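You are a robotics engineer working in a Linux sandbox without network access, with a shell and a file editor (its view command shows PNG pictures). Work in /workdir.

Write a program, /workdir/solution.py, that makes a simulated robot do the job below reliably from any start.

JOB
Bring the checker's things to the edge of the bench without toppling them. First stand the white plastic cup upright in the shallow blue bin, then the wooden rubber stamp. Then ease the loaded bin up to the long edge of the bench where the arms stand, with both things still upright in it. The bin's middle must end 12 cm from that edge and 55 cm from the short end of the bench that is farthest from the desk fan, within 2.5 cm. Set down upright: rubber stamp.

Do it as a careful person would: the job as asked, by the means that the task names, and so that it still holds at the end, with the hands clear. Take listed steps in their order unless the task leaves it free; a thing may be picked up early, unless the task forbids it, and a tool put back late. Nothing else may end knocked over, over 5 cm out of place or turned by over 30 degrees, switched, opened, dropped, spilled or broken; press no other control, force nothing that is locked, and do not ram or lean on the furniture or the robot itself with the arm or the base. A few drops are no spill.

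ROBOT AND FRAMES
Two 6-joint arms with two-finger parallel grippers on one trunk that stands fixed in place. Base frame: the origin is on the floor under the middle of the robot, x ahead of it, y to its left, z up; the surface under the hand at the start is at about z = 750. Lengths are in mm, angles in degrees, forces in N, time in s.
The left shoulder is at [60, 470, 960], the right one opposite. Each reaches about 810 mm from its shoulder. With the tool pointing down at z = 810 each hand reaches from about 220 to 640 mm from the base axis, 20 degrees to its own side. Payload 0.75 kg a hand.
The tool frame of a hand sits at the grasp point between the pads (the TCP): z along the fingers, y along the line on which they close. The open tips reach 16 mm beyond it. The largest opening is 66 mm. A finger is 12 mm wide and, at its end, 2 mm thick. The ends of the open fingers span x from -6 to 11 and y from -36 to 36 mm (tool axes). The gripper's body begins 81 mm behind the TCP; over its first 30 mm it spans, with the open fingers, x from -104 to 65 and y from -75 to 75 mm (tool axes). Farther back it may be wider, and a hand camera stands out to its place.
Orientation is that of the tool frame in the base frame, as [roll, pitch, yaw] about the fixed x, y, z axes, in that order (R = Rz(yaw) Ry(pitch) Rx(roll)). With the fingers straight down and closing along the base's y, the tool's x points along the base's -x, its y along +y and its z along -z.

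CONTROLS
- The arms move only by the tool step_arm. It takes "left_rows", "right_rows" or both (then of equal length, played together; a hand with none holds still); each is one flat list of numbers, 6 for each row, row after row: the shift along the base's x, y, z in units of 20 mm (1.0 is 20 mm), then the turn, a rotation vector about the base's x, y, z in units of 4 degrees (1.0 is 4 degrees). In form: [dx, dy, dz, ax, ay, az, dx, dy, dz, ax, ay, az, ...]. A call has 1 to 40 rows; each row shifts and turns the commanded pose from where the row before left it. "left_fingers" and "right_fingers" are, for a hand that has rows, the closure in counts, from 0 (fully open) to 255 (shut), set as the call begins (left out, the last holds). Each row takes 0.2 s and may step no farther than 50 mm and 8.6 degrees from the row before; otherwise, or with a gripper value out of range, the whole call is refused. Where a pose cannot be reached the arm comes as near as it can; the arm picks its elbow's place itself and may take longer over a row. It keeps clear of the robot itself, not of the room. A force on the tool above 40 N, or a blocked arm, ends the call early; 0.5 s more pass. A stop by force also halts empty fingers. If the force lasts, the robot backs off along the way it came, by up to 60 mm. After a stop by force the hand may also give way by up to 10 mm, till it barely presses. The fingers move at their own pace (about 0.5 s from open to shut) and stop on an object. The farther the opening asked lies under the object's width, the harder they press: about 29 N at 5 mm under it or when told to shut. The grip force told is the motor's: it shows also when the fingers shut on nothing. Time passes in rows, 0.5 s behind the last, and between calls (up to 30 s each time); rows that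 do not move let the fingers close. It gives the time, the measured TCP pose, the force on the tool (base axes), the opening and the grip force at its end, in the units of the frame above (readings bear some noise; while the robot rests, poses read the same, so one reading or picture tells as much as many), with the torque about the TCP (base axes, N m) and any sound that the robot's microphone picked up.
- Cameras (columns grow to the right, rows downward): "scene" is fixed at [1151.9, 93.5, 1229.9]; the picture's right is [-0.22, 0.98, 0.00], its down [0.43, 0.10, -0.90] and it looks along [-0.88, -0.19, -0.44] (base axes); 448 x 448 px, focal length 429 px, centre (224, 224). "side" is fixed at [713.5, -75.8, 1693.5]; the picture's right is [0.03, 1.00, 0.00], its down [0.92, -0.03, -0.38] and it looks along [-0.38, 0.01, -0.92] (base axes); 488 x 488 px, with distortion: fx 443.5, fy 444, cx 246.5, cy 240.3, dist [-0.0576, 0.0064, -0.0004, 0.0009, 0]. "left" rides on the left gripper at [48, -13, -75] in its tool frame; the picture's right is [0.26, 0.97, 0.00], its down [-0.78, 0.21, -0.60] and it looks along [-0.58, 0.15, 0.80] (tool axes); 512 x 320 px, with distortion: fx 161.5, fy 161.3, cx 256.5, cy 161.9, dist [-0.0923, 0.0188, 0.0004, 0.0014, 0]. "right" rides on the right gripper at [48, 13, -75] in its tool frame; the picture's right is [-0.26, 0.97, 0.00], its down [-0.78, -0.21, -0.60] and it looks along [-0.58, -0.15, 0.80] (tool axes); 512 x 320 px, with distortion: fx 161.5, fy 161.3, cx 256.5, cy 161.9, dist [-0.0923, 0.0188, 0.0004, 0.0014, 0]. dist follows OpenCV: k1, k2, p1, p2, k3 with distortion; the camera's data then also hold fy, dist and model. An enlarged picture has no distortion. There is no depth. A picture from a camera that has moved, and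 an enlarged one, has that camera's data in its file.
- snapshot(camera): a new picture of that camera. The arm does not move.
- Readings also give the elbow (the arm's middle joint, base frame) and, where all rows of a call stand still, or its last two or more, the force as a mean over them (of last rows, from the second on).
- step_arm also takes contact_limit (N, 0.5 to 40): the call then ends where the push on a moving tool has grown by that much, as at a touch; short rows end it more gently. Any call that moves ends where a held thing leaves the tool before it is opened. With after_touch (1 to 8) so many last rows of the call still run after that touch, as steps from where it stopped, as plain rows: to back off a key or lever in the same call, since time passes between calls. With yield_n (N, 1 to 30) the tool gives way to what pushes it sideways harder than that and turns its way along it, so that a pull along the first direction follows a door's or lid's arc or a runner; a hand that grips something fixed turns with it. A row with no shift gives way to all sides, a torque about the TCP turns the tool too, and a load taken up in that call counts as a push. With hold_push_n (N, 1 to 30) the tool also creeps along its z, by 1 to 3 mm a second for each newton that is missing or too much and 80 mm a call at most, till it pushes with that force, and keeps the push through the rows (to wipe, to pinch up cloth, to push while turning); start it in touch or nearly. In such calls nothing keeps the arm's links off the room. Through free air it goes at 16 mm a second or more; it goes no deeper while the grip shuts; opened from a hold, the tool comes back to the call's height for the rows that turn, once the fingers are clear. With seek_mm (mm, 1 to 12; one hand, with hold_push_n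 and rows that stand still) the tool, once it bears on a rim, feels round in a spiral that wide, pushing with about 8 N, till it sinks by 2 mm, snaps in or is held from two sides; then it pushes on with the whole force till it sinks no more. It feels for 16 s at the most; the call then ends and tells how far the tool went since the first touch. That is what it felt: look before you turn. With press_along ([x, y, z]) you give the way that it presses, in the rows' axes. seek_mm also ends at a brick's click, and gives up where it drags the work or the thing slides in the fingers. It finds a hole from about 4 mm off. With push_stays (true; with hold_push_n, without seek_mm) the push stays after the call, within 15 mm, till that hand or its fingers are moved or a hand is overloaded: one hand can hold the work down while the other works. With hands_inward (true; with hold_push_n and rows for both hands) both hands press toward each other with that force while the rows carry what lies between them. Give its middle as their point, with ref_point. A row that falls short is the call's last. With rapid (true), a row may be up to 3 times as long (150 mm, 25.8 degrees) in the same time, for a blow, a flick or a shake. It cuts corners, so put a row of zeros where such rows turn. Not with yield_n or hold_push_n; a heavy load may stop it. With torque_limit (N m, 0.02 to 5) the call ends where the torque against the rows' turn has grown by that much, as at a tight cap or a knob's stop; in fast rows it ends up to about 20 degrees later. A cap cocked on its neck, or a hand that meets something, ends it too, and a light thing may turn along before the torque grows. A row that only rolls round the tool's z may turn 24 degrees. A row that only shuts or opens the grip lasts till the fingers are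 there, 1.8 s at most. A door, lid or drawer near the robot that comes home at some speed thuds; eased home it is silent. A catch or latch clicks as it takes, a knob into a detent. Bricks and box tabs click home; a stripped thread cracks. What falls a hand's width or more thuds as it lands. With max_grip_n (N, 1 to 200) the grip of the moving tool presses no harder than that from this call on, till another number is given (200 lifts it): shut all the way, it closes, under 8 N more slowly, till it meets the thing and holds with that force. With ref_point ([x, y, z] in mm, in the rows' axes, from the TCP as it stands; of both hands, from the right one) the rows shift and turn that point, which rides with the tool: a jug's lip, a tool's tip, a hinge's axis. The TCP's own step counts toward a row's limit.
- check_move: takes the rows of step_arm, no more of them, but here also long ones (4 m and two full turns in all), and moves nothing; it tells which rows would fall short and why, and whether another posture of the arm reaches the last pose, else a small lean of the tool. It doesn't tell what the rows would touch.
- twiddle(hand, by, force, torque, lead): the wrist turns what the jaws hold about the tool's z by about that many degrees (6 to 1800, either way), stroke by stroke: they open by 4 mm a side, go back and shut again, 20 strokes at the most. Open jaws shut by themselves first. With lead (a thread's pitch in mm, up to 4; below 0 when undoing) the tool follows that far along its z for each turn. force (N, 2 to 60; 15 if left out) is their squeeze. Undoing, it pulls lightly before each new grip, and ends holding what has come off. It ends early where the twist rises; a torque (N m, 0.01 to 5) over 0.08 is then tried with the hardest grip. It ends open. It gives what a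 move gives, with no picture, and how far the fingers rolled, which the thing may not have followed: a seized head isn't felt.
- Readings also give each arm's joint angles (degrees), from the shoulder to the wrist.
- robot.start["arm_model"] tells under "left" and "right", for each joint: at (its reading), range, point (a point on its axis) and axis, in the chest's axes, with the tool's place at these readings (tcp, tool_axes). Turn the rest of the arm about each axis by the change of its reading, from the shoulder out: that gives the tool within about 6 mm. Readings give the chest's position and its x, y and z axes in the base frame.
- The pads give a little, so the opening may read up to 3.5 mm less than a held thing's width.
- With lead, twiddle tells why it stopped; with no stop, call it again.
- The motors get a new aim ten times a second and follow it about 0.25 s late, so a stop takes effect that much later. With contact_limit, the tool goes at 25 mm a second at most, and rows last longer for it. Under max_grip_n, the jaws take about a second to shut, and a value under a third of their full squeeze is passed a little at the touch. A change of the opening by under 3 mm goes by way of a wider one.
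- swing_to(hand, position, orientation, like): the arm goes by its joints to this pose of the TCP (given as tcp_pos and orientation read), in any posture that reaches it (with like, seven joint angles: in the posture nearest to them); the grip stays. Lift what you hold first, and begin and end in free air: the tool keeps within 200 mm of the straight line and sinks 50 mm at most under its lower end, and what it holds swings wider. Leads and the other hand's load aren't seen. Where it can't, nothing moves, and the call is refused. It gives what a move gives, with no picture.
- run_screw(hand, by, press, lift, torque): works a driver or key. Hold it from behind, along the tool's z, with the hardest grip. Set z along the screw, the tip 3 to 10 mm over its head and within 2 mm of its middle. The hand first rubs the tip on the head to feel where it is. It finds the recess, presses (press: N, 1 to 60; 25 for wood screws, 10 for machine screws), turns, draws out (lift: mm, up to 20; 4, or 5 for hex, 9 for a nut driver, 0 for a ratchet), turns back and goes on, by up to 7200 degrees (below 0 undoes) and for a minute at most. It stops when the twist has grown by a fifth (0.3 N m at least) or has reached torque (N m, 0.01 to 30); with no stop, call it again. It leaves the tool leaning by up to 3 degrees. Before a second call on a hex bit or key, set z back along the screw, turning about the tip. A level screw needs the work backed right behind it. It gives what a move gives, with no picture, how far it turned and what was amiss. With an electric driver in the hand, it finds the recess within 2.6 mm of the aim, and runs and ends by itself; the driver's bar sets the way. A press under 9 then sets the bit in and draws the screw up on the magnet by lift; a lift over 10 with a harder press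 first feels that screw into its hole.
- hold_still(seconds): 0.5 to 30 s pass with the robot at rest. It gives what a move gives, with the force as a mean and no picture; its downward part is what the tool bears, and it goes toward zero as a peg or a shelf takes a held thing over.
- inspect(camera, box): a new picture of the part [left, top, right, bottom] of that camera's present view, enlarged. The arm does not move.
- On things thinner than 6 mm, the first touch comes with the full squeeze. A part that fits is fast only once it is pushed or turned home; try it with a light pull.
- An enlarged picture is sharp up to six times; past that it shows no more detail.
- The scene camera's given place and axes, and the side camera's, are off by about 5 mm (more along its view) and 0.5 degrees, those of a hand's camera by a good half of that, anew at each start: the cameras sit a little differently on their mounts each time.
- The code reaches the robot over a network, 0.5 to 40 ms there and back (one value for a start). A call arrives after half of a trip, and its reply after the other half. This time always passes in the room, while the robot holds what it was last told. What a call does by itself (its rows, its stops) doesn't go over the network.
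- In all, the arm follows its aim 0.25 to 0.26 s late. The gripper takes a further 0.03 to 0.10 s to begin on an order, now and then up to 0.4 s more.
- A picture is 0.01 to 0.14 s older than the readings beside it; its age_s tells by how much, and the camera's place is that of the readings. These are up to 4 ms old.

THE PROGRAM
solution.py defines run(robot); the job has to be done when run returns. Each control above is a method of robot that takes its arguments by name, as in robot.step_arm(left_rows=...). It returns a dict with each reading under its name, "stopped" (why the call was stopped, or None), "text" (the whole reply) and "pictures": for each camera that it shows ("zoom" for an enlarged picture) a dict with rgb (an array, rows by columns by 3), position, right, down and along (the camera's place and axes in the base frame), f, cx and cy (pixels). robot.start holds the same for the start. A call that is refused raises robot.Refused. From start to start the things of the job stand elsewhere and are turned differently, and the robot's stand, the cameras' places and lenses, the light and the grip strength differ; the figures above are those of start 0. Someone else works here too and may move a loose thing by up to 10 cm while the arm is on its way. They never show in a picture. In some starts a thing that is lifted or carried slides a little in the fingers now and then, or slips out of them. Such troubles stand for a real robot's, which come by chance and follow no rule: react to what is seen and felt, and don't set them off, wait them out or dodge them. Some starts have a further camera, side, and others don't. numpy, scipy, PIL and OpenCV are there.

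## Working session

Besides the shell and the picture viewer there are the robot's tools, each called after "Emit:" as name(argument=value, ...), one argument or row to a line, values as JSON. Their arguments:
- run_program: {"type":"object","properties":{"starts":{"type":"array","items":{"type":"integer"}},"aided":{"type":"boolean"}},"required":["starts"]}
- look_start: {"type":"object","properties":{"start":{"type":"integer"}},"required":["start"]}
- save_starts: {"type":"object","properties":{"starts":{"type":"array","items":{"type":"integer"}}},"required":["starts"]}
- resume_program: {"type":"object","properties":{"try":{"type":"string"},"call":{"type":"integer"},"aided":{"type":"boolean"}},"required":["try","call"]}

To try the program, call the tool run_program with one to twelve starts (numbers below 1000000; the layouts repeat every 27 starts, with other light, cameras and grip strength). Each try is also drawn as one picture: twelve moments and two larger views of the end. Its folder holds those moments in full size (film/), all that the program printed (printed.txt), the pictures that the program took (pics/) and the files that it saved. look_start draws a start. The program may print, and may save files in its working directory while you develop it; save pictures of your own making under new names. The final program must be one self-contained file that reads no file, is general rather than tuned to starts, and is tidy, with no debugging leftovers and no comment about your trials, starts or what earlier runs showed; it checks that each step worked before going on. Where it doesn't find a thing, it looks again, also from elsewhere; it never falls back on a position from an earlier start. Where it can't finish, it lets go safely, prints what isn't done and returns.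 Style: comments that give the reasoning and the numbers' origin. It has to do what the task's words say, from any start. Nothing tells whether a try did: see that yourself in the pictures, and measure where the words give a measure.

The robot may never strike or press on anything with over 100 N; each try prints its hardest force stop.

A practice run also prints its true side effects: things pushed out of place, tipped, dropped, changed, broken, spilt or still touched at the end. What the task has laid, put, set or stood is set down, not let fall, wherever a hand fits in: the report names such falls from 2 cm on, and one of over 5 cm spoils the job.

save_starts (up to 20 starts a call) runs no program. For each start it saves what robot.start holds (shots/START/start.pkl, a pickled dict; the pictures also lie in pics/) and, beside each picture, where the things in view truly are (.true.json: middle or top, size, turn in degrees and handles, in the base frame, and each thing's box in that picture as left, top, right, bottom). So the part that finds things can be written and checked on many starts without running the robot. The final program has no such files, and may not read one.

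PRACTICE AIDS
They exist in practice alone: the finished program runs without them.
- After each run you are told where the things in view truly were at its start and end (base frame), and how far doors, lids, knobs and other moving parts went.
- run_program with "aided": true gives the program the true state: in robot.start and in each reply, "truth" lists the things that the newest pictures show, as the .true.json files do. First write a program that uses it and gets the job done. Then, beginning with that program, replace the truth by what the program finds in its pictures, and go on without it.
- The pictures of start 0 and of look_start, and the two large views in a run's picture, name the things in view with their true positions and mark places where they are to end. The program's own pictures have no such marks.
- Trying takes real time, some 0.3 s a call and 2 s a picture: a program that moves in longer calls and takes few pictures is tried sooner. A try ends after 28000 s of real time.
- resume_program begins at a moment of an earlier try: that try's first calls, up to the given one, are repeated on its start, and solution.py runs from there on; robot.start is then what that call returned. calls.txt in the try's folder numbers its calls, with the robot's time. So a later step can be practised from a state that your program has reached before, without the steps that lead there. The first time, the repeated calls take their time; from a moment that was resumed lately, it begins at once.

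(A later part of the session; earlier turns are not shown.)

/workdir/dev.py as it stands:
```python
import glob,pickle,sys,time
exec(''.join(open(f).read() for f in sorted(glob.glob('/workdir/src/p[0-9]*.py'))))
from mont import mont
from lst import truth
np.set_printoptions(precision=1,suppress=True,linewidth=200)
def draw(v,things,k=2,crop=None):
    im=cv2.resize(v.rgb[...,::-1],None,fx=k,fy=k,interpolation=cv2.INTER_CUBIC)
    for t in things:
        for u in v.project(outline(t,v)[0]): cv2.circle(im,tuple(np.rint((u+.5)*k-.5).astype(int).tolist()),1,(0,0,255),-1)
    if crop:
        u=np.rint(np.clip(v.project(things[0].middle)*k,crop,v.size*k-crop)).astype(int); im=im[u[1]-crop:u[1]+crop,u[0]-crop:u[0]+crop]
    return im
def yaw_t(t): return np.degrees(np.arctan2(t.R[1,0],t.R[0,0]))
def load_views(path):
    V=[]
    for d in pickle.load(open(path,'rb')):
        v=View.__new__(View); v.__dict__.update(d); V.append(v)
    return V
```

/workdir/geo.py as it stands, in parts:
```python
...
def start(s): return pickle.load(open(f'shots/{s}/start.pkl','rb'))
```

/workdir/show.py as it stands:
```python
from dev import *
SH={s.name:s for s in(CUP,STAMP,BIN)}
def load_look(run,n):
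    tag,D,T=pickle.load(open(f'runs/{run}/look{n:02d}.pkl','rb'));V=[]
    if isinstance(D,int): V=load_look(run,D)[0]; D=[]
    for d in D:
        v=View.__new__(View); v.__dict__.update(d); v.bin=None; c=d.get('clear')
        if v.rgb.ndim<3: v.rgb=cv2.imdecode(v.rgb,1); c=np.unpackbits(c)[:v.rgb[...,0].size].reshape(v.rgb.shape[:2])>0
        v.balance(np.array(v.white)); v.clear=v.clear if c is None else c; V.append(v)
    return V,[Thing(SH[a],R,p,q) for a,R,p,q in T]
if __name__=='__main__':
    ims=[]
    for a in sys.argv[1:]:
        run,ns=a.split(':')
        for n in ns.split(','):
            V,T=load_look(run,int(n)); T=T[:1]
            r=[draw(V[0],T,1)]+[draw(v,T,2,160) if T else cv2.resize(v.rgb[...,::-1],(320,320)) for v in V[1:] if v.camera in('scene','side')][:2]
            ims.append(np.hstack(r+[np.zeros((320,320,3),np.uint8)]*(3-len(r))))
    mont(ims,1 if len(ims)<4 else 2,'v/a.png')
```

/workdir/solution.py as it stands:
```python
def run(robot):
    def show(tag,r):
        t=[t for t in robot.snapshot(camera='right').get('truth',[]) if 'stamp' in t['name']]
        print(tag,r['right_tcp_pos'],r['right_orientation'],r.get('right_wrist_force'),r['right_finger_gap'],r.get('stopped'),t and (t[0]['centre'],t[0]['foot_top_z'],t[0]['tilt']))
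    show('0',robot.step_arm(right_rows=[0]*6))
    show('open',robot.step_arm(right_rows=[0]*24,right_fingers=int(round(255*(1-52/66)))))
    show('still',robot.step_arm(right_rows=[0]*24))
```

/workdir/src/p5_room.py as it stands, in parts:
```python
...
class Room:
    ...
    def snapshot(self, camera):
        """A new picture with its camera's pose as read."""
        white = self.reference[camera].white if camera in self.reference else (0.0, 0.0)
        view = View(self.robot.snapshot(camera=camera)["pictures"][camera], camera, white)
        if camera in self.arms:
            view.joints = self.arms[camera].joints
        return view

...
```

Emit:
resume_program(
  try="039_start181",
  call=192,
  aided=true,
)

```text
start 181: the program ran to its end; ended at 203 s after 6 calls; force stops 0; side effects: none; picture: runs/040_start181/film.png
truly, at the start (base frame, mm): reject cup middle [304.0, -274.0, 800.0], turned 156.0 degrees; shallow blue bin top [550.0, -155.0, 754.0], turned -180.0 degrees; rubber stamp middle [433.0, 211.0, 788.0], turned 43.0 degrees; shallow bin middle [550.0, -155.0, 789.0], turned -180.0 degrees; bare bench strip top [370.0, -150.0, 750.0], turned 90.0 degrees; dial middle [555.0, 200.0, 798.0], turned to 0.0 degrees (shut 0.0, open 355.0); clockwork timer middle [555.0, 200.0, 767.0], turned -110.0 degrees; nozzle cap middle [635.0, -415.0, 838.0], turned 65.0 degrees; fresh glue bottle middle [635.0, -415.0, 798.0], turned 65.0 degrees; batch card middle [570.0, 340.0, 751.0], turned 94.0 degrees
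truly, at the end (base frame, mm): reject cup middle [572.0, -242.0, 804.0], turned -178.0 degrees; shallow blue bin top [550.0, -155.0, 754.0], turned -180.0 degrees; rubber stamp middle [505.0, -128.0, 792.0], turned -17.0 degrees; shallow bin middle [550.0, -155.0, 789.0], turned -180.0 degrees; bare bench strip top [370.0, -150.0, 750.0], turned 90.0 degrees; fresh glue bottle middle [635.0, -415.0, 798.0], turned 65.0 degrees; nozzle cap middle [635.0, -415.0, 838.0], turned 65.0 degrees; dial middle [555.0, 200.0, 798.0], turned to 0.0 degrees (shut 0.0, open 355.0); clockwork timer middle [555.0, 200.0, 767.0], turned -110.0 degrees; plain toy head middle [865.0, -57.0, 781.0], turned -90.0 degrees; tyre bag middle [794.0, -361.0, 775.0]; plain toy head middle [875.0, -88.0, 769.0], turned 123.0 degrees; plain toy head middle [884.0, -71.0, 778.0], turned -147.0 degrees; plain toy head middle [862.0, 11.0, 783.0], turned -106.0 degrees; plain toy head middle [879.0, -41.0, 785.0], turned -15.0 degrees; plain toy head middle [876.0, -20.0, 786.0], turned -24.0 degrees
truly, parts that move: dial turns from 0 (shut) to 355 (open) degrees: 0 at the start, 0 to 0 on the way, 0 at the end
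0 [506.9, -131.7, 792.7] [-177.9, 9.5, -148.0] [-6.3, -5.0, 2.5] 22.2 None ([502.0, -134.0, 797.0], [756.0, 838.0], 9)
open [506.8, -131.8, 792.2] [-177.9, 9.4, -148.0] [3.0, 1.7, 3.8] 52.3 None ([505.0, -128.0, 792.0], [754.0, 830.0], 0)
still [506.6, -131.9, 791.8] [-177.9, 9.4, -148.0] [2.3, 1.6, 4.4] 52.3 None ([505.0, -128.0, 792.0], [754.0, 830.0], 0)
```

```bash
cd /workdir; cat > probe.py <<'E'
def run(robot):
    def show(tag,r):
        s=robot.snapshot(camera='right'); robot.snapshot(camera='scene'); robot.inspect(camera='scene',box=[60,200,220,360])
        t=[t for t in s.get('truth',[]) if 'stamp' in t['name']]
        print(tag,r['right_tcp_pos'],r['right_orientation'],r.get('right_wrist_force'),r['right_finger_gap'],r.get('stopped'),t and (t[0]['centre'],t[0]['foot_top_z'],t[0]['tilt']))
    show('0',robot.step_arm(right_rows=[0]*6))
E
cp probe.py solution.py
```

```text
(no output)
```

Emit:
resume_program(
  try="039_start181",
  call=193,
  aided=true,
)

```text
start 181: the program ran to its end; ended at 202 s after 4 calls; force stops 0; side effects: none; picture: runs/041_start181/film.png
truly, at the start (base frame, mm): reject cup middle [304.0, -274.0, 800.0], turned 156.0 degrees; shallow blue bin top [550.0, -155.0, 754.0], turned -180.0 degrees; rubber stamp middle [433.0, 211.0, 788.0], turned 43.0 degrees; shallow bin middle [550.0, -155.0, 789.0], turned -180.0 degrees; bare bench strip top [370.0, -150.0, 750.0], turned 90.0 degrees; dial middle [555.0, 200.0, 798.0], turned to 0.0 degrees (shut 0.0, open 355.0); clockwork timer middle [555.0, 200.0, 767.0], turned -110.0 degrees; nozzle cap middle [635.0, -415.0, 838.0], turned 65.0 degrees; fresh glue bottle middle [635.0, -415.0, 798.0], turned 65.0 degrees; batch card middle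 [570.0, 340.0, 751.0], turned 94.0 degrees
truly, at the end (base frame, mm): reject cup middle [572.0, -242.0, 804.0], turned -178.0 degrees; shallow blue bin top [550.0, -155.0, 754.0], turned -180.0 degrees; rubber stamp middle [505.0, -128.0, 792.0], turned -17.0 degrees; shallow bin middle [550.0, -155.0, 789.0], turned -180.0 degrees; bare bench strip top [370.0, -150.0, 750.0], turned 90.0 degrees; fresh glue bottle middle [635.0, -415.0, 798.0], turned 65.0 degrees; nozzle cap middle [635.0, -415.0, 838.0], turned 65.0 degrees; dial middle [555.0, 200.0, 798.0], turned to 0.0 degrees (shut 0.0, open 355.0); clockwork timer middle [555.0, 200.0, 767.0], turned -110.0 degrees; plain toy head middle [865.0, -57.0, 781.0], turned -90.0 degrees; tyre bag middle [794.0, -361.0, 775.0]; plain toy head middle [875.0, -88.0, 769.0], turned 123.0 degrees; plain toy head middle [884.0, -71.0, 778.0], turned -147.0 degrees; plain toy head middle [862.0, 11.0, 783.0], turned -106.0 degrees; plain toy head middle [879.0, -41.0, 785.0], turned -15.0 degrees; plain toy head middle [876.0, -20.0, 786.0], turned -24.0 degrees
truly, parts that move: dial turns from 0 (shut) to 355 (open) degrees: 0 at the start, 0 to 0 on the way, 0 at the end
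0 [506.5, -131.7, 792.1] [-177.9, 9.4, -148.0] [2.9, 1.4, 3.9] 52.0 None ([505.0, -128.0, 792.0], [754.0, 830.0], 0)
```

Emit:
resume_program(
  try="039_start181",
  call=194,
  aided=true,
)

```text
start 181: the program ran to its end; ended at 204 s after 4 calls; force stops 0; side effects: none; picture: runs/042_start181/film.png
truly, at the start (base frame, mm): reject cup middle [304.0, -274.0, 800.0], turned 156.0 degrees; shallow blue bin top [550.0, -155.0, 754.0], turned -180.0 degrees; rubber stamp middle [433.0, 211.0, 788.0], turned 43.0 degrees; shallow bin middle [550.0, -155.0, 789.0], turned -180.0 degrees; bare bench strip top [370.0, -150.0, 750.0], turned 90.0 degrees; dial middle [555.0, 200.0, 798.0], turned to 0.0 degrees (shut 0.0, open 355.0); clockwork timer middle [555.0, 200.0, 767.0], turned -110.0 degrees; nozzle cap middle [635.0, -415.0, 838.0], turned 65.0 degrees; fresh glue bottle middle [635.0, -415.0, 798.0], turned 65.0 degrees; batch card middle [570.0, 340.0, 751.0], turned 94.0 degrees
truly, at the end (base frame, mm): reject cup middle [571.0, -242.0, 804.0], turned -177.0 degrees; shallow blue bin top [548.0, -155.0, 754.0], turned -179.0 degrees; rubber stamp middle [503.0, -129.0, 792.0], turned -16.0 degrees; shallow bin middle [548.0, -155.0, 789.0], turned -179.0 degrees; bare bench strip top [370.0, -150.0, 750.0], turned 90.0 degrees; nozzle cap middle [635.0, -415.0, 838.0], turned 65.0 degrees; fresh glue bottle middle [635.0, -415.0, 798.0], turned 65.0 degrees; dial middle [555.0, 200.0, 798.0], turned to 0.0 degrees (shut 0.0, open 355.0); clockwork timer middle [555.0, 200.0, 767.0], turned -110.0 degrees; tyre bag middle [794.0, -361.0, 775.0]; plain toy head middle [865.0, -57.0, 781.0], turned -90.0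 degrees; plain toy head middle [875.0, -88.0, 769.0], turned 123.0 degrees; fresh glue bottle middle [700.0, -470.0, 798.0], turned 115.0 degrees; plain toy head middle [884.0, -71.0, 778.0], turned -147.0 degrees; plain toy head middle [862.0, 11.0, 783.0], turned -106.0 degrees; plain toy head middle [879.0, -41.0, 785.0], turned -15.0 degrees
truly, parts that move: dial turns from 0 (shut) to 355 (open) degrees: 0 at the start, 0 to 0 on the way, 0 at the end
0 [500.9, -137.2, 819.7] [-177.4, 6.7, -148.1] [2.2, 1.1, -9.3] 52.0 None ([503.0, -129.0, 792.0], [754.0, 830.0], 0)
```

```bash
cd /workdir; ls runs/041_start181/pics runs/042_start181/pics; python3 - <<'E'
import cv2,glob,numpy as np
R=[]
for r in ('041','042'):
    fs=sorted(glob.glob(f'runs/{r}_start181/pics/*.png'))
    fs=[f for f in fs if not f.split('/')[-1].startswith('000')]
    ims=[cv2.imread(f) for f in fs if 'scene' not in f]
    R.append(np.hstack([cv2.resize(i,(int(i.shape[1]*480/i.shape[0]),480)) for i in ims]))
cv2.imwrite('v/a.png',np.vstack(R))
E
```

```text
runs/041_start181/pics:
222_right.json
222_right.png
223_scene.json
223_scene.png
224_zoom.json
224_zoom.png

runs/042_start181/pics:
223_right.json
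223_right.png
224_scene.json
224_scene.png
225_zoom.json
225_zoom.png
```

View /workdir/v/a.png

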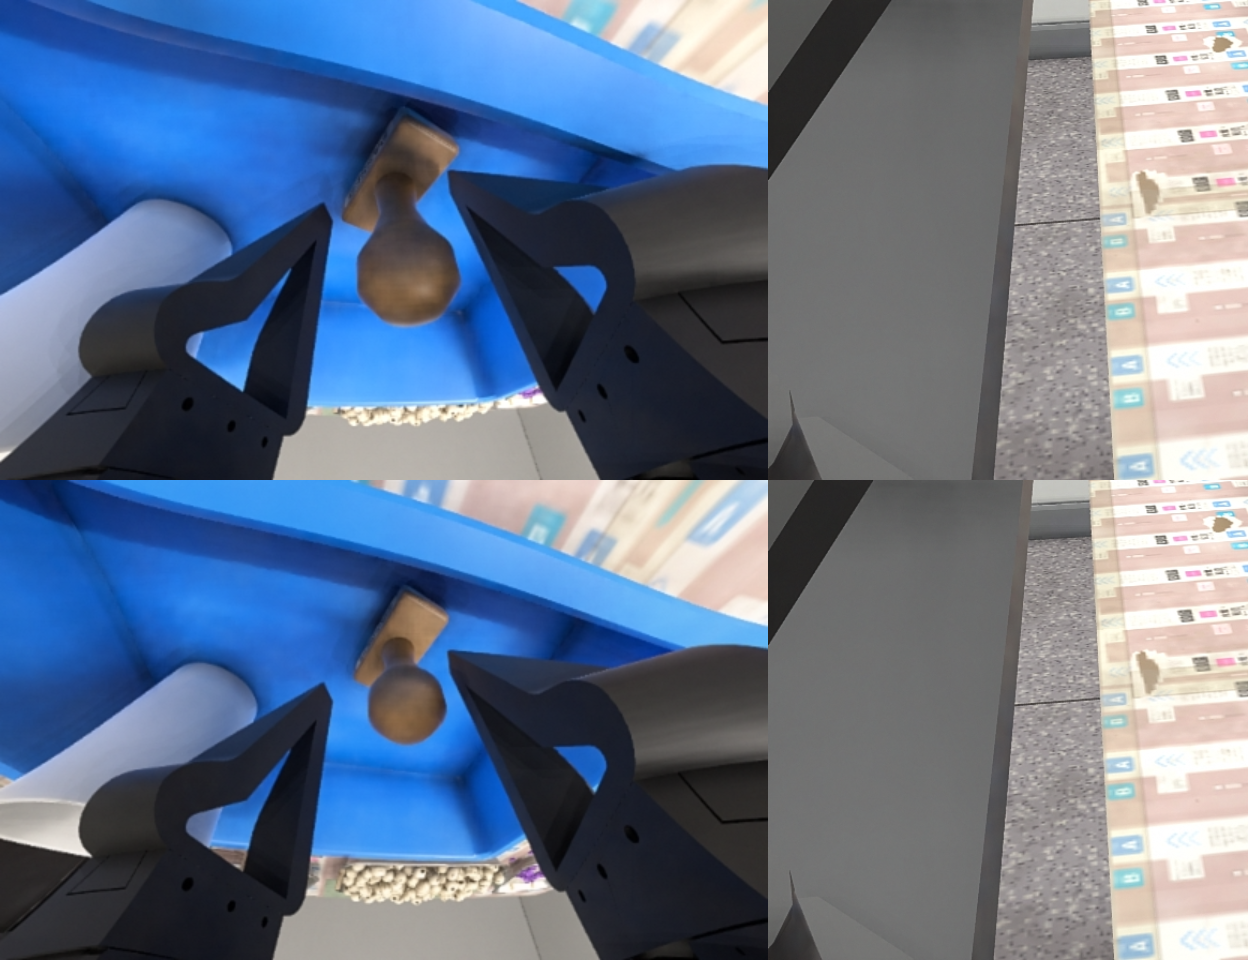

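```bash
cd /workdir; cat src/p7_plan.py
```

```text
# ---------------------------------------------------------------------------------------------------------------------
# Planning: which hand, which grip, which spot
# ---------------------------------------------------------------------------------------------------------------------

# Upper arm and forearm add up to 606 mm; at 597 the elbow is still bent by 20 degrees.
STRETCH = 597.0
# With the TCP this high the fingertips pass over 30 mm above a standing cup.
TRAVEL_Z = 900.0
# The deepest grip puts the fingertips 50 mm past the top of a thing; this far back they are clear of it.
NEAR = 56.0
# The jaws' opening round a thing: 10 mm or more to either side of what they grip.
OPENING = {CUP: 36.0, STAMP: 52.0, BIN: 40.0}
# Carried this high, a thing passes 20 mm over the cup, the tallest thing about the bin.
CARRY = CUP_TOP + 20
# A thing that is stood up where it lies dips by 20 mm as it turns; this lift keeps it off the bench.
RIGHTING_LIFT = 35.0
# A grip comes out up to 3 mm off its plan, and must still do then.
SLACK = 3.0
TURNS = turn(np.outer(np.radians(np.arange(0, 360, 15)), UP))

# A pose of the tool. Costs are squared shares of what is comfortable, so that they can be added up.
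Way = collections.namedtuple("Way", "cost arm R p")
# A place for a thing's foot, and the orientations it may have there: unless given, upright and turned any way.
Spot = collections.namedtuple("Spot", "cost p turns", defaults=[TURNS])


def box_points(*spans):
    """A grid of points, at most 13 mm apart, in the box with these spans in x, y and z."""
    return list(itertools.product(*(np.linspace(low, high, int((high - low) / 13) + 2) for low, high in spans)))


def gripper_points(arm, gap):
    """Points on the hand, in tool axes. The outer sizes are from the robot's data, the rest from pictures of it."""
    points = []
    for z in np.arange(16, -70, -8):
        # Over its first 56 mm a finger's face widens from 12 to 50 mm, and its narrow back rises from 3 to 24 mm.
        swell = min((16 - z) / 56, 1)
        for half_width, y in ((6 + 19 * swell, gap / 2), (6 + 4 * swell, gap / 2 + 3 + 21 * swell)):
            points += itertools.product(np.linspace(-half_width, half_width, 5), (-y, y), [z])
    camera_y = arm.mount_p[1]
    rail = box_points((-25, 25), (-75, 75), (-82, -70))
    camera = box_points((45, 65), (camera_y - 10, camera_y + 10), (-85, -73))
    stalk = box_points((25, 45), (camera_y - 5, camera_y + 5), (-84, -78))
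    bracket = box_points((-104, -50), (-25, 25), (-105, -81))
    motor = box_points((-30, 30), (-30, 30), (-140, -100))
    return np.array(points + rail + camera + stalk + bracket + motor)


def cup_radius(height):
    """The radius of the middle of the cup's wall, which is 1.6 mm thick."""
    return CUP_RADIUS - 0.8 - (CUP_TOP - height) * np.tan(CUP_TAPER)


def distance_to(thing, points):
    """Roughly how far each point is from the thing; the cup and the bin are hollow."""
    local = thing.local(points)
    if thing.shape is BIN:
        beyond = (np.abs(local[:, :2]) - BIN_SIZE / 2).max(1)
        walls = np.maximum(np.abs(beyond + BIN_LIP / 2) - BIN_LIP / 2, local[:, 2] - BIN_TOP)
        return np.minimum(walls, np.maximum(beyond, local[:, 2] - BIN_FLOOR))
    if thing.shape is CUP:
        beyond = np.hypot(local[:, 0], local[:, 1]) - cup_radius(local[:, 2])
        return np.maximum(np.abs(beyond), np.abs(local[:, 2] - CUP_TOP / 2) - CUP_TOP / 2)
    return thing.outside_by(points)


def clearance(points, things):
    """The least distance of the points from the bench, the robot's table and the things."""
    # Nothing reaches higher than the cup, so higher points need not be tried.
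    points = points[points[:, 2] < BENCH_Z + CARRY]
    gaps = [points[:, 2] - BENCH_Z, np.maximum(points[:, 0] - TABLE_X, points[:, 2] - TABLE_Z)]
    return np.min(gaps + [distance_to(thing, points) for thing in things], initial=np.inf)


def way_back(thing):
    """The direction in which the fingers leave a thing: out of the cup's mouth, else upward."""
    return thing.R[:, 2] if thing.shape is CUP else UP


def hover_over(p, lift=NEAR + 20, back=UP):
    """The place at travelling height from which the hand comes down to a grip."""
    return np.r_[(p + NEAR * back)[:2], max(p[2] + lift, TRAVEL_Z)]


def choose(arm, options, gap, things, lift=NEAR + 20, back=UP, slack=0.0):
    """The cheapest option (cost, R, p) that the arm reaches, also from above, without touching the things.

    With slack, so many more mm of room and of reach must be left."""
    if not options:
        return None
    cost, R, p = map(np.array, zip(*options))
    above = np.array([hover_over(each, lift, back) for each in p])
    stretch = np.maximum(arm.stretch(R, p), arm.stretch(R, above))
    roll = wrapped(yaw_of(R) - arm.bearing(p))
    # A stretched arm sags, and a wrist rolled by over 150 degrees is at its limit.
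    cost = cost + 3 * ramp(stretch, 540, STRETCH) ** 2 + (roll / np.radians(90)) ** 2
    hand = gripper_points(arm, gap)
    path = np.r_[np.outer(np.linspace(0, NEAR, 5), back), [NEAR * back + 20 * UP]]
    for k in np.argsort(cost):
        # 5 mm is twice the error of the taught arm; 8 degrees leave each joint room for corrections.
        if (stretch[k] < STRETCH - slack and abs(roll[k]) < np.radians(150)
                and clearance((hand @ R[k].T + p[k] + path[:, None]).reshape(-1, 3), things) > 5 + slack
                and arm.solve([R[k], R[k]], [p[k], above[k]])[1].min() > 8
                and not arm.held_back(R[k], above[k], p[k])):
            return Way(cost[k], arm, R[k], p[k])
    return None


def cheapest(ways):
    return min(filter(None, ways), key=lambda way: way.cost, default=None)


def grips_on(shape, lying):
    """Poses (cost, R, p) of the tool in the thing's frame. Tilting the tool lengthens its reach.

    A lying thing is taken aslant, so that the hand is above the bench both before and after it is stood up."""
    # Beyond 50 degrees the inner finger would foul the cup's mouth; beyond 110 the hand would meet the stamp's block.
    most = 110 if lying and shape is STAMP else 50
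    for tilt in [*range(-most, -39, 10), *range(40, most + 1, 10)] if lying else range(0, most + 1, 10):
        R, cost = pointing(0, tilt), (tilt / 20) ** 2
        if shape is CUP:
            # The cup is wider than the jaws open, so they pinch its wall, 33 mm deep, with either finger inside.
            height = CUP_TOP + 17 * R[2, 2]
            for side in (1, -1):
                yield cost, turn([-side * CUP_TAPER, 0, 0]) @ R, np.array([0, side * cup_radius(height), height])
        elif lying:
            # The knob's middle is 15 mm over the bench, so the fingertips get only 7 mm past it.
            yield cost, R, KNOB_HEIGHT * UP - 9 * R[:, 2]
        else:
            # Deep in the fingers and toward their upper edge, the knob can slide down by over 20 mm and stay held.
            yield cost, R, (KNOB_HEIGHT - 8) * UP + 13 * R[:, 2]
            # Shallower grips hold less surely, but reach farther and keep the hand higher over the bin's wall.
            yield cost + 3, R, (KNOB_HEIGHT - 8) * UP + 3 * R[:, 2]
            yield cost + 6, R, (KNOB_HEIGHT - 5) * UP - 2 * R[:, 2]


def plan_setting(arm, shape, R, p, spots, others, slack):
    """The best way to set a thing, held at (R, p) in its own frame, on one of the spots."""
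    options = [(spot.cost, about @ R, spot.p + about @ p) for spot in spots for about in spot.turns]
    return choose(arm, options, OPENING[shape], others, CARRY, slack=slack)


def grips_toward(arms, shape, spots, others, slack=SLACK, lying=False):
    """The grips (ways in the thing's frame) with which a hand can stand the thing on one of the spots."""
    grips = []
    for arm, (cost, R, p) in itertools.product(arms, grips_on(shape, lying)):
        setting = plan_setting(arm, shape, R, p, spots, others, slack)
        if setting:
            grips.append(Way(cost + setting.cost, arm, R, p))
    return grips


def plan_taking(thing, grips, others):
    """The best way to take the thing with one of the grips, turned about the thing's axis as suits the arm."""
    # The turns count from the way up, or the jaws might not close level on a lying thing.
    axes = thing.R @ turn(UP * np.arctan2(thing.R[2, 1], thing.R[2, 0]) * thing.lying) @ TURNS
    best = None
    for cost, arm, R, p in sorted(grips, key=lambda grip: grip.cost):
        # The taking only adds to a grip's cost, so dearer grips than the best way need not be tried.
        if best is None or cost < best.cost:
            options = [(cost, about @ R, thing.p + about @ p) for about in axes]
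            best = cheapest([best, choose(arm, options, OPENING[thing.shape], others, back=way_back(thing))])
    return best


def room_round(place, things):
    """The room between the things and a cup, the wider of the two, stood at the place."""
    ring = place + lathe([(34, 15), (34, 40)], 12)
    return min([distance_to(thing, ring).min() for thing in things], default=np.inf)


def free_in_bin(bin_, others, along=range(-88, 89, 22)):
    """Spots on the bin's floor, 15 mm or more from its walls, at these places along its length."""
    spots = []
    for offset in itertools.product(range(-40, 41, 20), along, [BIN_FLOOR]):
        place = bin_.placed(offset)
        room = room_round(place, [other for other in others if other is not bin_])
        if room > 20:
            spots.append(Spot(2 * ramp(room, 60, 20), place))
    return spots


def spots_in_bin(arms, shape, things):
    """The stamp may stand on any free spot. The cup goes to the end away from the stamp, which need not then be
    carried over it, and each of its spots bears the cost of the stamp's way in."""
    bin_ = things[BIN]
    if shape is STAMP:
        return free_in_bin(bin_, [things[CUP]])
    end = np.copysign(88, (things[CUP].p - things[STAMP].p) @ bin_.R[:, 1])
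    spots = []
    for spot in free_in_bin(bin_, [things[STAMP]], [end]):
        loaded = [bin_, Thing(CUP, np.eye(3), spot.p)]
        # Twice the slack, since the cup too will come out a little off; 20 is above the cost of any grip.
        grip = cheapest(grips_toward(arms, STAMP, free_in_bin(bin_, loaded), loaded, 2 * SLACK))
        spots.append(Spot(spot.cost + (grip.cost if grip else 20), spot.p))
    return spots


def plan_transfer(arms, thing, onward, others, lane_x):
    """How to take a standing thing, and the spots on the bench to stand it on first, if no onward grip can take it.

    Such relay spots lie in the bare lane along the near edge that the bin is to slide through."""
    direct = plan_taking(thing, onward, others)
    # Gripping twice is worth it only if it spares the arm both its full stretch (3) and a tilt of 40 degrees (4).
    detour = 7
    if direct and direct.cost < cheapest(onward).cost + detour:
        return direct, None
    spots = []
    for x, y in itertools.product((lane_x - 20, lane_x + 30), range(-200, 201, 50)):
        place = np.array([x, y, BENCH_Z])
        if room_round(place, others) > 40:
            again = plan_taking(Thing(thing.shape, np.eye(3), place), onward, others)
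            if again:
                spots.append(Spot(again.cost + detour, place))
    relay = plan_taking(thing, grips_toward(arms, thing.shape, spots, others), others)
    best = cheapest([direct, relay])
    if best is None:
        raise Trouble(f"no hand can bring the {thing.shape.name} to the bin")
    return best, None if best is direct else spots


def plan_righting(arms, thing, others):
    """How to take a lying thing so as to stand it up where it lies, if there is room, and the spots for that."""
    places = [np.r_[thing.middle[:2] + offset, BENCH_Z] for offset in itertools.product((-30, 0, 30), repeat=2)]
    # The bench begins some 50 mm beyond the robot's table, and the thing must stand well on it.
    spots = [Spot(np.sum((place - thing.middle)[:2] ** 2) / 50 ** 2, place)
             for place in places if room_round(place, others) > 30 and place[0] > TABLE_X + 100]
    return plan_taking(thing, grips_toward(arms, thing.shape, spots, others, lying=True), others), spots


def plan_laying_clear(arms, thing, others, lane_x):
    """How to take a lying thing, best from straight above, and spots in the lane where it could then be stood up."""
    # The tool's lean from the vertical counts by its sine, which is 0.35 for 20 degrees.
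    grips = [Way((R[2, 2] / 0.35) ** 2, arm, R, p) for arm in arms for _, R, p in grips_on(thing.shape, True)]
    way, spots = plan_taking(thing, grips, others), []
    places = [np.array([lane_x, way.arm.side * y, BENCH_Z]) for y in (200, 300, 400)] if way else []
    for place, about in itertools.product([each for each in places if room_round(each, others) > 40][:1], TURNS[::2]):
        turned = thing.moved(about, 0)
        laid = turned.moved(np.eye(3), place - np.r_[turned.middle[:2], turned.lowest])
        righting, _ = plan_righting(arms, laid, others)
        if righting:
            spots.append(Spot(righting.cost, laid.p, [laid.R]))
    return way if spots else None, spots


def pinches_on(bin_, shift):
    """Poses (cost, R, p) that pinch the bin's rim. Best is to pull it by its leading wall, in line with its middle."""
    for k, sign in itertools.product((0, 1), (1, -1)):
        normal, along = sign * bin_.R[:, k], bin_.R[:, 1 - k]
        # 75 mm along a wall the fingers are still clear of the rounded corner.
        for offset, flip, tilt in itertools.product(range(-75, 76, 15), (1, -1), range(-20, 31, 10)):
            place = normal * (BIN_SIZE[k] - BIN_LIP) / 2 + along * offset
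            lever = np.cross(place, unit(shift))[2]
            cost = (lever / 25) ** 2 + 6 * (place @ shift < 0) + (tilt / 20) ** 2
            if cost < 12:
                yaw = np.degrees(np.arctan2(*(flip * normal)[1::-1])) - 90
                # The rim is a band 15 mm high, and the pads cover all of it.
                yield cost, pointing(yaw, tilt), bin_.p + place + (BIN_TOP - 12) * UP


def plan_slide(arms, bin_, goal, things):
    """How to pinch the bin, and how far to slide it: first out from among the things behind, then along the edge."""
    shift = np.r_[goal - bin_.p[:2], 0]
    toward_robot = min((sign * bin_.R[:, k] for k in (0, 1) for sign in (1, -1)), key=lambda axis: axis[0])
    if shift @ toward_robot > 40:
        shift = toward_robot * (shift @ toward_robot)
    # If no hand reaches all the way with ease, one goes part of it.
    plans = []
    for arm, share in itertools.product(arms, (1, 0.75, 0.5, 0.3)):
        options = [(cost + 12 * (1 - share), R, p) for cost, R, p in pinches_on(bin_, shift)
                   if arm.stretch(R, p + share * shift) < STRETCH]
        way = choose(arm, options, OPENING[BIN], things)
        if way:
            plans.append((way, share * shift))
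    if not plans:
        raise Trouble("no hand can slide the bin")
    return min(plans, key=lambda plan: plan[0].cost)
```

```bash
cd /workdir; cat > probe.py <<'E'
import numpy as np
def run(robot):
    def show(tag,r):
        s=robot.snapshot(camera='right')
        t=[t for t in s.get('truth',[]) if 'stamp' in t['name']]
        b=[t for t in s.get('truth',[]) if t['name']=='shallow bin']
        print(tag,r['right_tcp_pos'],r['right_orientation'],r.get('right_wrist_force'),t and (t[0]['centre'],t[0]['tilt']),b and (b[0]['centre'],b[0].get('tilt')))
    show('0',robot.step_arm(right_rows=[0]*6))
    for w in (1,1,1,1,1,1,1,2,3):
        show('up',robot.step_arm(right_rows=list(np.array([6.6/20,4.8/20,79.4/20,1.9/4,-2.6/4,-0.3/4])*w/12)))
E
cp probe.py solution.py
```

```text
(no output)
```

Emit:
resume_program(
  try="039_start181",
  call=194,
  aided=true,
)

```text
start 181: the program ran to its end; ended at 211 s after 20 calls; force stops 0; side effects: none; picture: runs/043_start181/film.png
truly, at the start (base frame, mm): reject cup middle [304.0, -274.0, 800.0], turned 156.0 degrees; shallow blue bin top [550.0, -155.0, 754.0], turned -180.0 degrees; rubber stamp middle [433.0, 211.0, 788.0], turned 43.0 degrees; shallow bin middle [550.0, -155.0, 789.0], turned -180.0 degrees; bare bench strip top [370.0, -150.0, 750.0], turned 90.0 degrees; dial middle [555.0, 200.0, 798.0], turned to 0.0 degrees (shut 0.0, open 355.0); clockwork timer middle [555.0, 200.0, 767.0], turned -110.0 degrees; nozzle cap middle [635.0, -415.0, 838.0], turned 65.0 degrees; fresh glue bottle middle [635.0, -415.0, 798.0], turned 65.0 degrees; batch card middle [570.0, 340.0, 751.0], turned 94.0 degrees
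truly, at the end (base frame, mm): reject cup middle [571.0, -242.0, 804.0], turned -177.0 degrees; shallow blue bin top [548.0, -155.0, 754.0], turned -179.0 degrees; rubber stamp middle [503.0, -129.0, 792.0], turned -16.0 degrees; shallow bin middle [548.0, -155.0, 789.0], turned -179.0 degrees; bare bench strip top [370.0, -150.0, 750.0], turned 90.0 degrees; nozzle cap middle [635.0, -415.0, 838.0], turned 65.0 degrees; fresh glue bottle middle [635.0, -415.0, 798.0], turned 65.0 degrees; dial middle [555.0, 200.0, 798.0], turned to 0.0 degrees (shut 0.0, open 355.0); clockwork timer middle [555.0, 200.0, 767.0], turned -110.0 degrees; plain toy head middle [865.0, -57.0, 781.0], turned -90.0 degrees; tyre bag middle [794.0, -361.0, 775.0]; plain toy head middle [875.0, -88.0, 769.0], turned 123.0 degrees; plain toy head middle [862.0, 11.0, 783.0], turned -106.0 degrees; plain toy head middle [879.0, -41.0, 785.0], turned -15.0 degrees; plain toy head middle [884.0, -71.0, 778.0], turned -147.0 degrees; plain toy head middle [876.0, -20.0, 786.0], turned -24.0 degrees
truly, parts that move: dial turns from 0 (shut) to 355 (open) degrees: 0 at the start, 0 to 0 on the way, 0 at the end
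0 [500.9, -137.2, 819.7] [-177.4, 6.7, -148.1] [2.2, 1.1, -9.3] ([503.0, -129.0, 792.0], 0) ([548.0, -155.0, 789.0], 0)
up [500.7, -137.2, 826.0] [-177.4, 6.6, -148.1] [-2.0, -1.2, -8.9] ([503.0, -129.0, 792.0], 0) ([548.0, -155.0, 789.0], 0)
up [501.3, -136.4, 833.1] [-177.6, 6.9, -148.1] [-1.9, -1.6, -9.1] ([503.0, -129.0, 792.0], 0) ([548.0, -155.0, 789.0], 0)
up [503.3, -135.2, 841.7] [-177.5, 7.6, -148.1] [10.8, 7.9, -5.3] ([503.0, -129.0, 792.0], 0) ([548.0, -155.0, 789.0], 0)
up [504.2, -134.7, 845.2] [-177.5, 7.6, -148.1] [-0.6, -0.3, -9.0] ([503.0, -129.0, 792.0], 0) ([548.0, -155.0, 789.0], 0)
up [504.9, -134.0, 851.2] [-177.5, 7.5, -148.2] [-1.2, -1.5, -9.1] ([503.0, -129.0, 792.0], 0) ([548.0, -155.0, 789.0], 0)
up [506.5, -132.8, 858.2] [-177.5, 8.2, -148.2] [-2.1, -2.4, -9.4] ([503.0, -129.0, 792.0], 0) ([548.0, -155.0, 789.0], 0)
up [506.6, -132.9, 865.4] [-177.4, 8.2, -148.2] [-1.8, -2.0, -9.6] ([503.0, -129.0, 792.0], 0) ([548.0, -155.0, 789.0], 0)
up [508.0, -131.6, 878.0] [-177.4, 8.8, -148.2] [-1.3, -2.2, -9.3] ([503.0, -129.0, 792.0], 0) ([548.0, -155.0, 789.0], 0)
up [510.9, -128.9, 897.0] [-177.6, 9.8, -148.3] [-1.9, -0.8, -9.2] ([503.0, -129.0, 792.0], 0) ([548.0, -155.0, 789.0], 0)
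```

```bash
cd /workdir; cat > probe.py <<'E'
import numpy as np
def run(robot):
    def show(tag,r):
        s=robot.snapshot(camera='right')
        t=[t for t in s.get('truth',[]) if 'stamp' in t['name']]
        b=[t for t in s.get('truth',[]) if t['name']=='shallow bin']
        print(tag,r['t'],r['right_tcp_pos'],r['right_orientation'],r.get('right_wrist_force'),t and (t[0]['centre'],t[0]['tilt']),b and (b[0]['centre'],b[0].get('tilt')))
    show('s',robot.start); print(robot.start['text'][-400:])
    show('0',robot.step_arm(right_rows=[0]*6))
    show('0',robot.step_arm(right_rows=[0]*24))
E
cp probe.py solution.py
```

```text
(no output)
```

Emit:
resume_program(
  try="039_start181",
  call=195,
  aided=true,
)

```text
start 181: the program ran to its end; ended at 207 s after 5 calls; force stops 0; side effects: none; picture: runs/044_start181/film.png
truly, at the start (base frame, mm): reject cup middle [304.0, -274.0, 800.0], turned 156.0 degrees; shallow blue bin top [550.0, -155.0, 754.0], turned -180.0 degrees; rubber stamp middle [433.0, 211.0, 788.0], turned 43.0 degrees; shallow bin middle [550.0, -155.0, 789.0], turned -180.0 degrees; bare bench strip top [370.0, -150.0, 750.0], turned 90.0 degrees; dial middle [555.0, 200.0, 798.0], turned to 0.0 degrees (shut 0.0, open 355.0); clockwork timer middle [555.0, 200.0, 767.0], turned -110.0 degrees; nozzle cap middle [635.0, -415.0, 838.0], turned 65.0 degrees; fresh glue bottle middle [635.0, -415.0, 798.0], turned 65.0 degrees; batch card middle [570.0, 340.0, 751.0], turned 94.0 degrees
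truly, at the end (base frame, mm): reject cup middle [571.0, -242.0, 804.0], turned -177.0 degrees; shallow blue bin top [548.0, -155.0, 754.0], turned -179.0 degrees; rubber stamp middle [503.0, -129.0, 792.0], turned -16.0 degrees; shallow bin middle [548.0, -155.0, 789.0], turned -179.0 degrees; bare bench strip top [370.0, -150.0, 750.0], turned 90.0 degrees; nozzle cap middle [635.0, -415.0, 838.0], turned 65.0 degrees; fresh glue bottle middle [635.0, -415.0, 798.0], turned 65.0 degrees; dial middle [555.0, 200.0, 798.0], turned to 0.0 degrees (shut 0.0, open 355.0); clockwork timer middle [555.0, 200.0, 767.0], turned -110.0 degrees; plain toy head middle [865.0, -57.0, 781.0], turned -90.0 degrees; tyre bag middle [794.0, -361.0, 775.0]; plain toy head middle [875.0, -88.0, 769.0], turned 123.0 degrees; plain toy head middle [862.0, 11.0, 783.0], turned -106.0 degrees; plain toy head middle [879.0, -41.0, 785.0], turned -15.0 degrees; plain toy head middle [884.0, -71.0, 778.0], turned -147.0 degrees; plain toy head middle [876.0, -20.0, 786.0], turned -24.0 degrees
truly, parts that move: dial turns from 0 (shut) to 355 (open) degrees: 0 at the start, 0 to 0 on the way, 0 at the end
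s 205.2 [512.2, -129.0, 898.8] [-177.7, 9.7, -148.7] [11.3, 9.2, -4.3] ([503.0, -129.0, 792.0], 0) ([548.0, -155.0, 789.0], 0)
: [11.3, 9.2, -4.3]
right_mean force: [2.25, 2.05, -7.54]
right_torque: [-0.33, 0.29, -0.04]
right_finger_gap: 52.0
right_finger_force: 0.0
right_joint angles: [38.2, 40.1, 0.0, 60.6, -3.7, 70.1, 8.1]
right_elbow: [247.7, -321.4, 1150.5]
right joints allow a turn about the tool's z of: [160.0, -180.0]
chest position: [0.1, 0.1, 960.0]
chest axes: [[1.0, 0.0, 0.0], [0.0, 1.0, 0.0], [0.0, 0.0, 1.0]]
0 206.0 [512.3, -129.0, 899.2] [-177.7, 9.7, -148.7] [11.8, 8.9, -4.3] ([503.0, -129.0, 792.0], 0) ([548.0, -155.0, 789.0], 0)
0 207.3 [512.5, -129.4, 899.9] [-177.7, 9.8, -148.8] [11.2, 9.0, -3.4] ([503.0, -129.0, 792.0], 0) ([548.0, -155.0, 789.0], 0)
```

```bash
cd /workdir; ls runs/040_start181/pics; ls runs/039_start181/pics | grep "^2[012].*png" | tr '\n' ' '; python3 - <<'E'
import cv2,glob,numpy as np
from show import *
V,T=load_look('039_start181',49)
a=V[0].rgb[...,::-1]
b=cv2.imread(sorted(glob.glob('runs/040_start181/pics/*right.png'))[0])
V8,_=load_look('039_start181',48); V7,_=load_look('039_start181',47)
f=lambda i:cv2.resize(np.ascontiguousarray(i[40:240,170:350]),None,fx=2.2,fy=2.2,interpolation=cv2.INTER_CUBIC)
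top=np.hstack([f(V7[0].rgb[...,::-1]),f(V8[0].rgb[...,::-1]),f(a),f(b)])
g=lambda V:cv2.resize(draw([v for v in V if v.camera=='scene'][0],T[:1],5,80),(396,396))
bot=np.hstack([g(V7),g(V8),g(V),g(load_look('039_start181',50)[0])])
cv2.imwrite('v/a.png',np.vstack([top,bot]))
E
```

```text
218_side.json
218_side.png
220_right.json
220_right.png
222_right.json
222_right.png
224_right.json
224_right.png
200_side.png 202_right.png 203_scene.png 204_side.png 208_right.png 209_scene.png 210_side.png 214_right.png 215_scene.png 216_side.png 217_right.png 218_scene.png 219_side.png 222_right.png 223_scene.png 224_side.png 227_right.png 228_scene.png 229_side.png 
```

View /workdir/v/a.png

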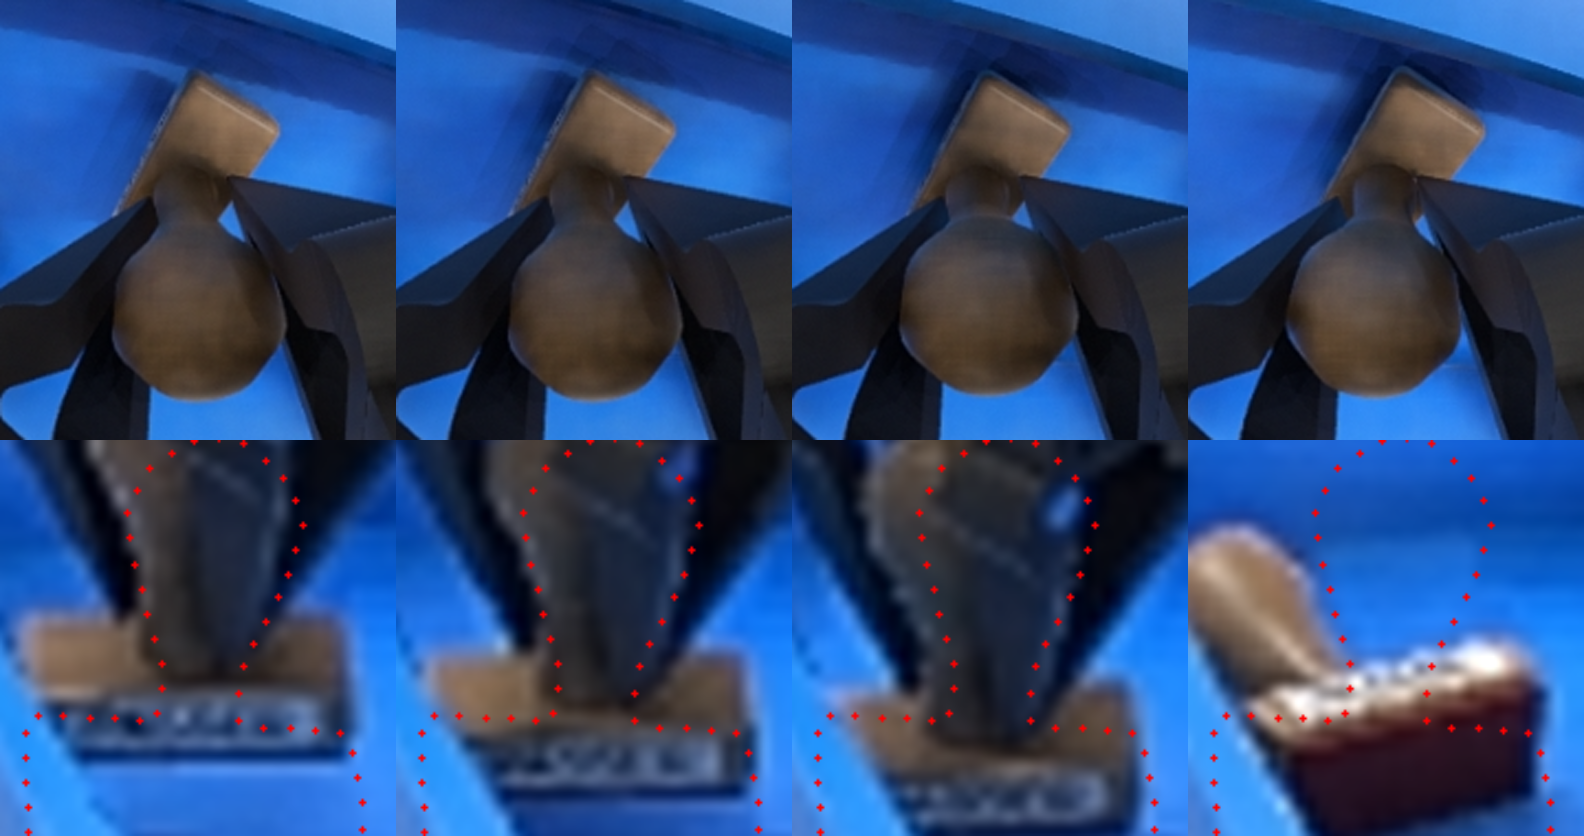

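```bash
cd /workdir; grep -h -o "REL stamp [0-9.]* tilt [0-9]*" runs/037_*/printed.txt runs/038_*/printed.txt | awk '{print $3,$5}' | sort | uniq -c; grep -h -o "REL cup [0-9.]* tilt [0-9]*" runs/037_*/printed.txt runs/038_*/printed.txt | awk '{print $3,$5}' | sort | uniq -c; sed -n 1,75p src/p3_things.py; cat t25.py; cat build.sh
```

```text
      1 750.0 0
      1 750.0 3
      1 750.0 7
      1 752.0 1
      1 753.0 6
      4 754.0 0
      4 754.0 1
      1 754.0 2
      1 754.0 3
      3 754.0 5
      1 754.0 7
      1 755.0 1
      1 755.0 3
      1 756.0 0
      1 756.0 1
      1 756.0 3
      1 752.0 4
      2 752.0 5
      1 752.0 7
      2 753.0 1
      2 753.0 3
      1 753.0 4
      2 754.0 0
      2 754.0 1
      1 754.0 2
      2 754.0 3
      2 755.0 1
      1 755.0 4
      1 757.0 2


# ---------------------------------------------------------------------------------------------------------------------
# The things: their shapes and colours, and how they are found in pictures
# ---------------------------------------------------------------------------------------------------------------------

def lathe(profile, count=32):
    """Points on the rings (radius, height) of a turned body."""
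    angle = np.linspace(0, 2 * np.pi, count, endpoint=False)
    return np.concatenate([np.c_[r * np.cos(angle), r * np.sin(angle), np.full(count, z)] for r, z in profile])


def slab(levels):
    """Points on the rounded rectangles (length in x, length in y, corner radius, height) of a box."""
    points = []
    for x, y, r, z in levels:
        for a in np.radians(np.arange(0, 360, 18) + 9):
            c, s = np.cos(a), np.sin(a)
            points.append([np.sign(c) * (x / 2 - r) + r * c, np.sign(s) * (y / 2 - r) + r * s, z])
    return np.array(points)


class Shape:
    """A thing's convex parts (origin: middle of its foot), its colour test and the ways it can rest.

    A rest is a lean (rotation vector, degrees) and the turns about the vertical at which it is sought."""

    def __init__(self, name, parts, colour, rests):
        self.name, self.parts, self.colour, self.rests = name, parts, colour, rests
        self.points = np.concatenate(parts)
        self.faces = [np.unique(spatial.ConvexHull(part).equations.round(6), axis=0) for part in parts]
        self.middle = (self.points.min(0) + self.points.max(0)) / 2
        self.length = np.ptp(self.points, axis=0).max()

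    def resting(self, lean, yaw, xy, floor):
        """The thing on a floor of that height, with its middle over xy."""
        R = turn(UP * yaw) @ turn(np.radians(lean))
        p = np.r_[xy - (R @ self.middle)[:2], floor - (self.points @ R.T)[:, 2].min()]
        return Thing(self, R, p)


class Thing:
    """A shape at a pose, with how well the pictures bore it out (0 to 1)."""

    def __init__(self, shape, R, p, quality=0.0):
        self.shape, self.R, self.p, self.quality = shape, R, p, quality

    def placed(self, points):
        """From the thing's own frame to the one that it stands in; local is the reverse."""
        return np.asarray(points, float) @ self.R.T + self.p

    def local(self, points):
        return (points - self.p) @ self.R

    def moved(self, R, shift):
        return Thing(self.shape, R @ self.R, R @ self.p + shift, self.quality)

    def outside_by(self, points):
        """Roughly how far each point is outside the thing, taken as solid; below 0 it is inside."""
        local = self.local(points)
        return np.min([(local @ faces[:, :3].T + faces[:, 3]).max(-1) for faces in self.shape.faces], 0)

    @property
    def middle(self):
        return self.placed(self.shape.middle)

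    @property
    def tilt(self):
        return np.degrees(np.arccos(np.clip(self.R[2, 2], -1, 1)))

    @property
    def lying(self):
        return bool(self.tilt > 45)

    @property

# ---- test: backlash before the sink / a slide that the pictures miss ----
_sd=Job.set_down
_count=[None]
def _s(j,target):
    arm=j.grip.arm
    if _count[0] is None: _count[0]=int(abs(j.room.robot.start['left_tcp_pos'][0])*10)
    _count[0]+=1
    mode=_count[0]%2; calls=[0]; mv=arm.move; see=j.see_in_hand
    def move(R,p,*a,**k):
        calls[0]+=1
        mv(R,p,*a,**k)
        if calls[0]==1 and mode==0:
            mv(R,p-9*UP,speed=40,within=3); mv(R,p+2*UP,speed=40,within=3,tries=6)
        if j.grip: print('[%+.0f %.0fN]'%(arm.pose[1][2]-p[2],arm.upward_force),end='')
    def blind():
        if calls[0]==1:
            see(); R,p=arm.pose; j.held=j.held.moved(R,p+12*UP).moved(*inverse(R,p))
        j.things[target.shape]=j.held.moved(*arm.pose)
    arm.move=move
    if mode: j.see_in_hand=blind
    print('\n','blind' if mode else 'backlash',end=' ')
    try: _sd(j,target)
    finally:
        del arm.move
        if mode: del j.see_in_hand
Job.set_down=_s
# sh build.sh [debug.py [more.py]] : without arguments the clean program
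cat src/p*.py "$@" > solution.py
```

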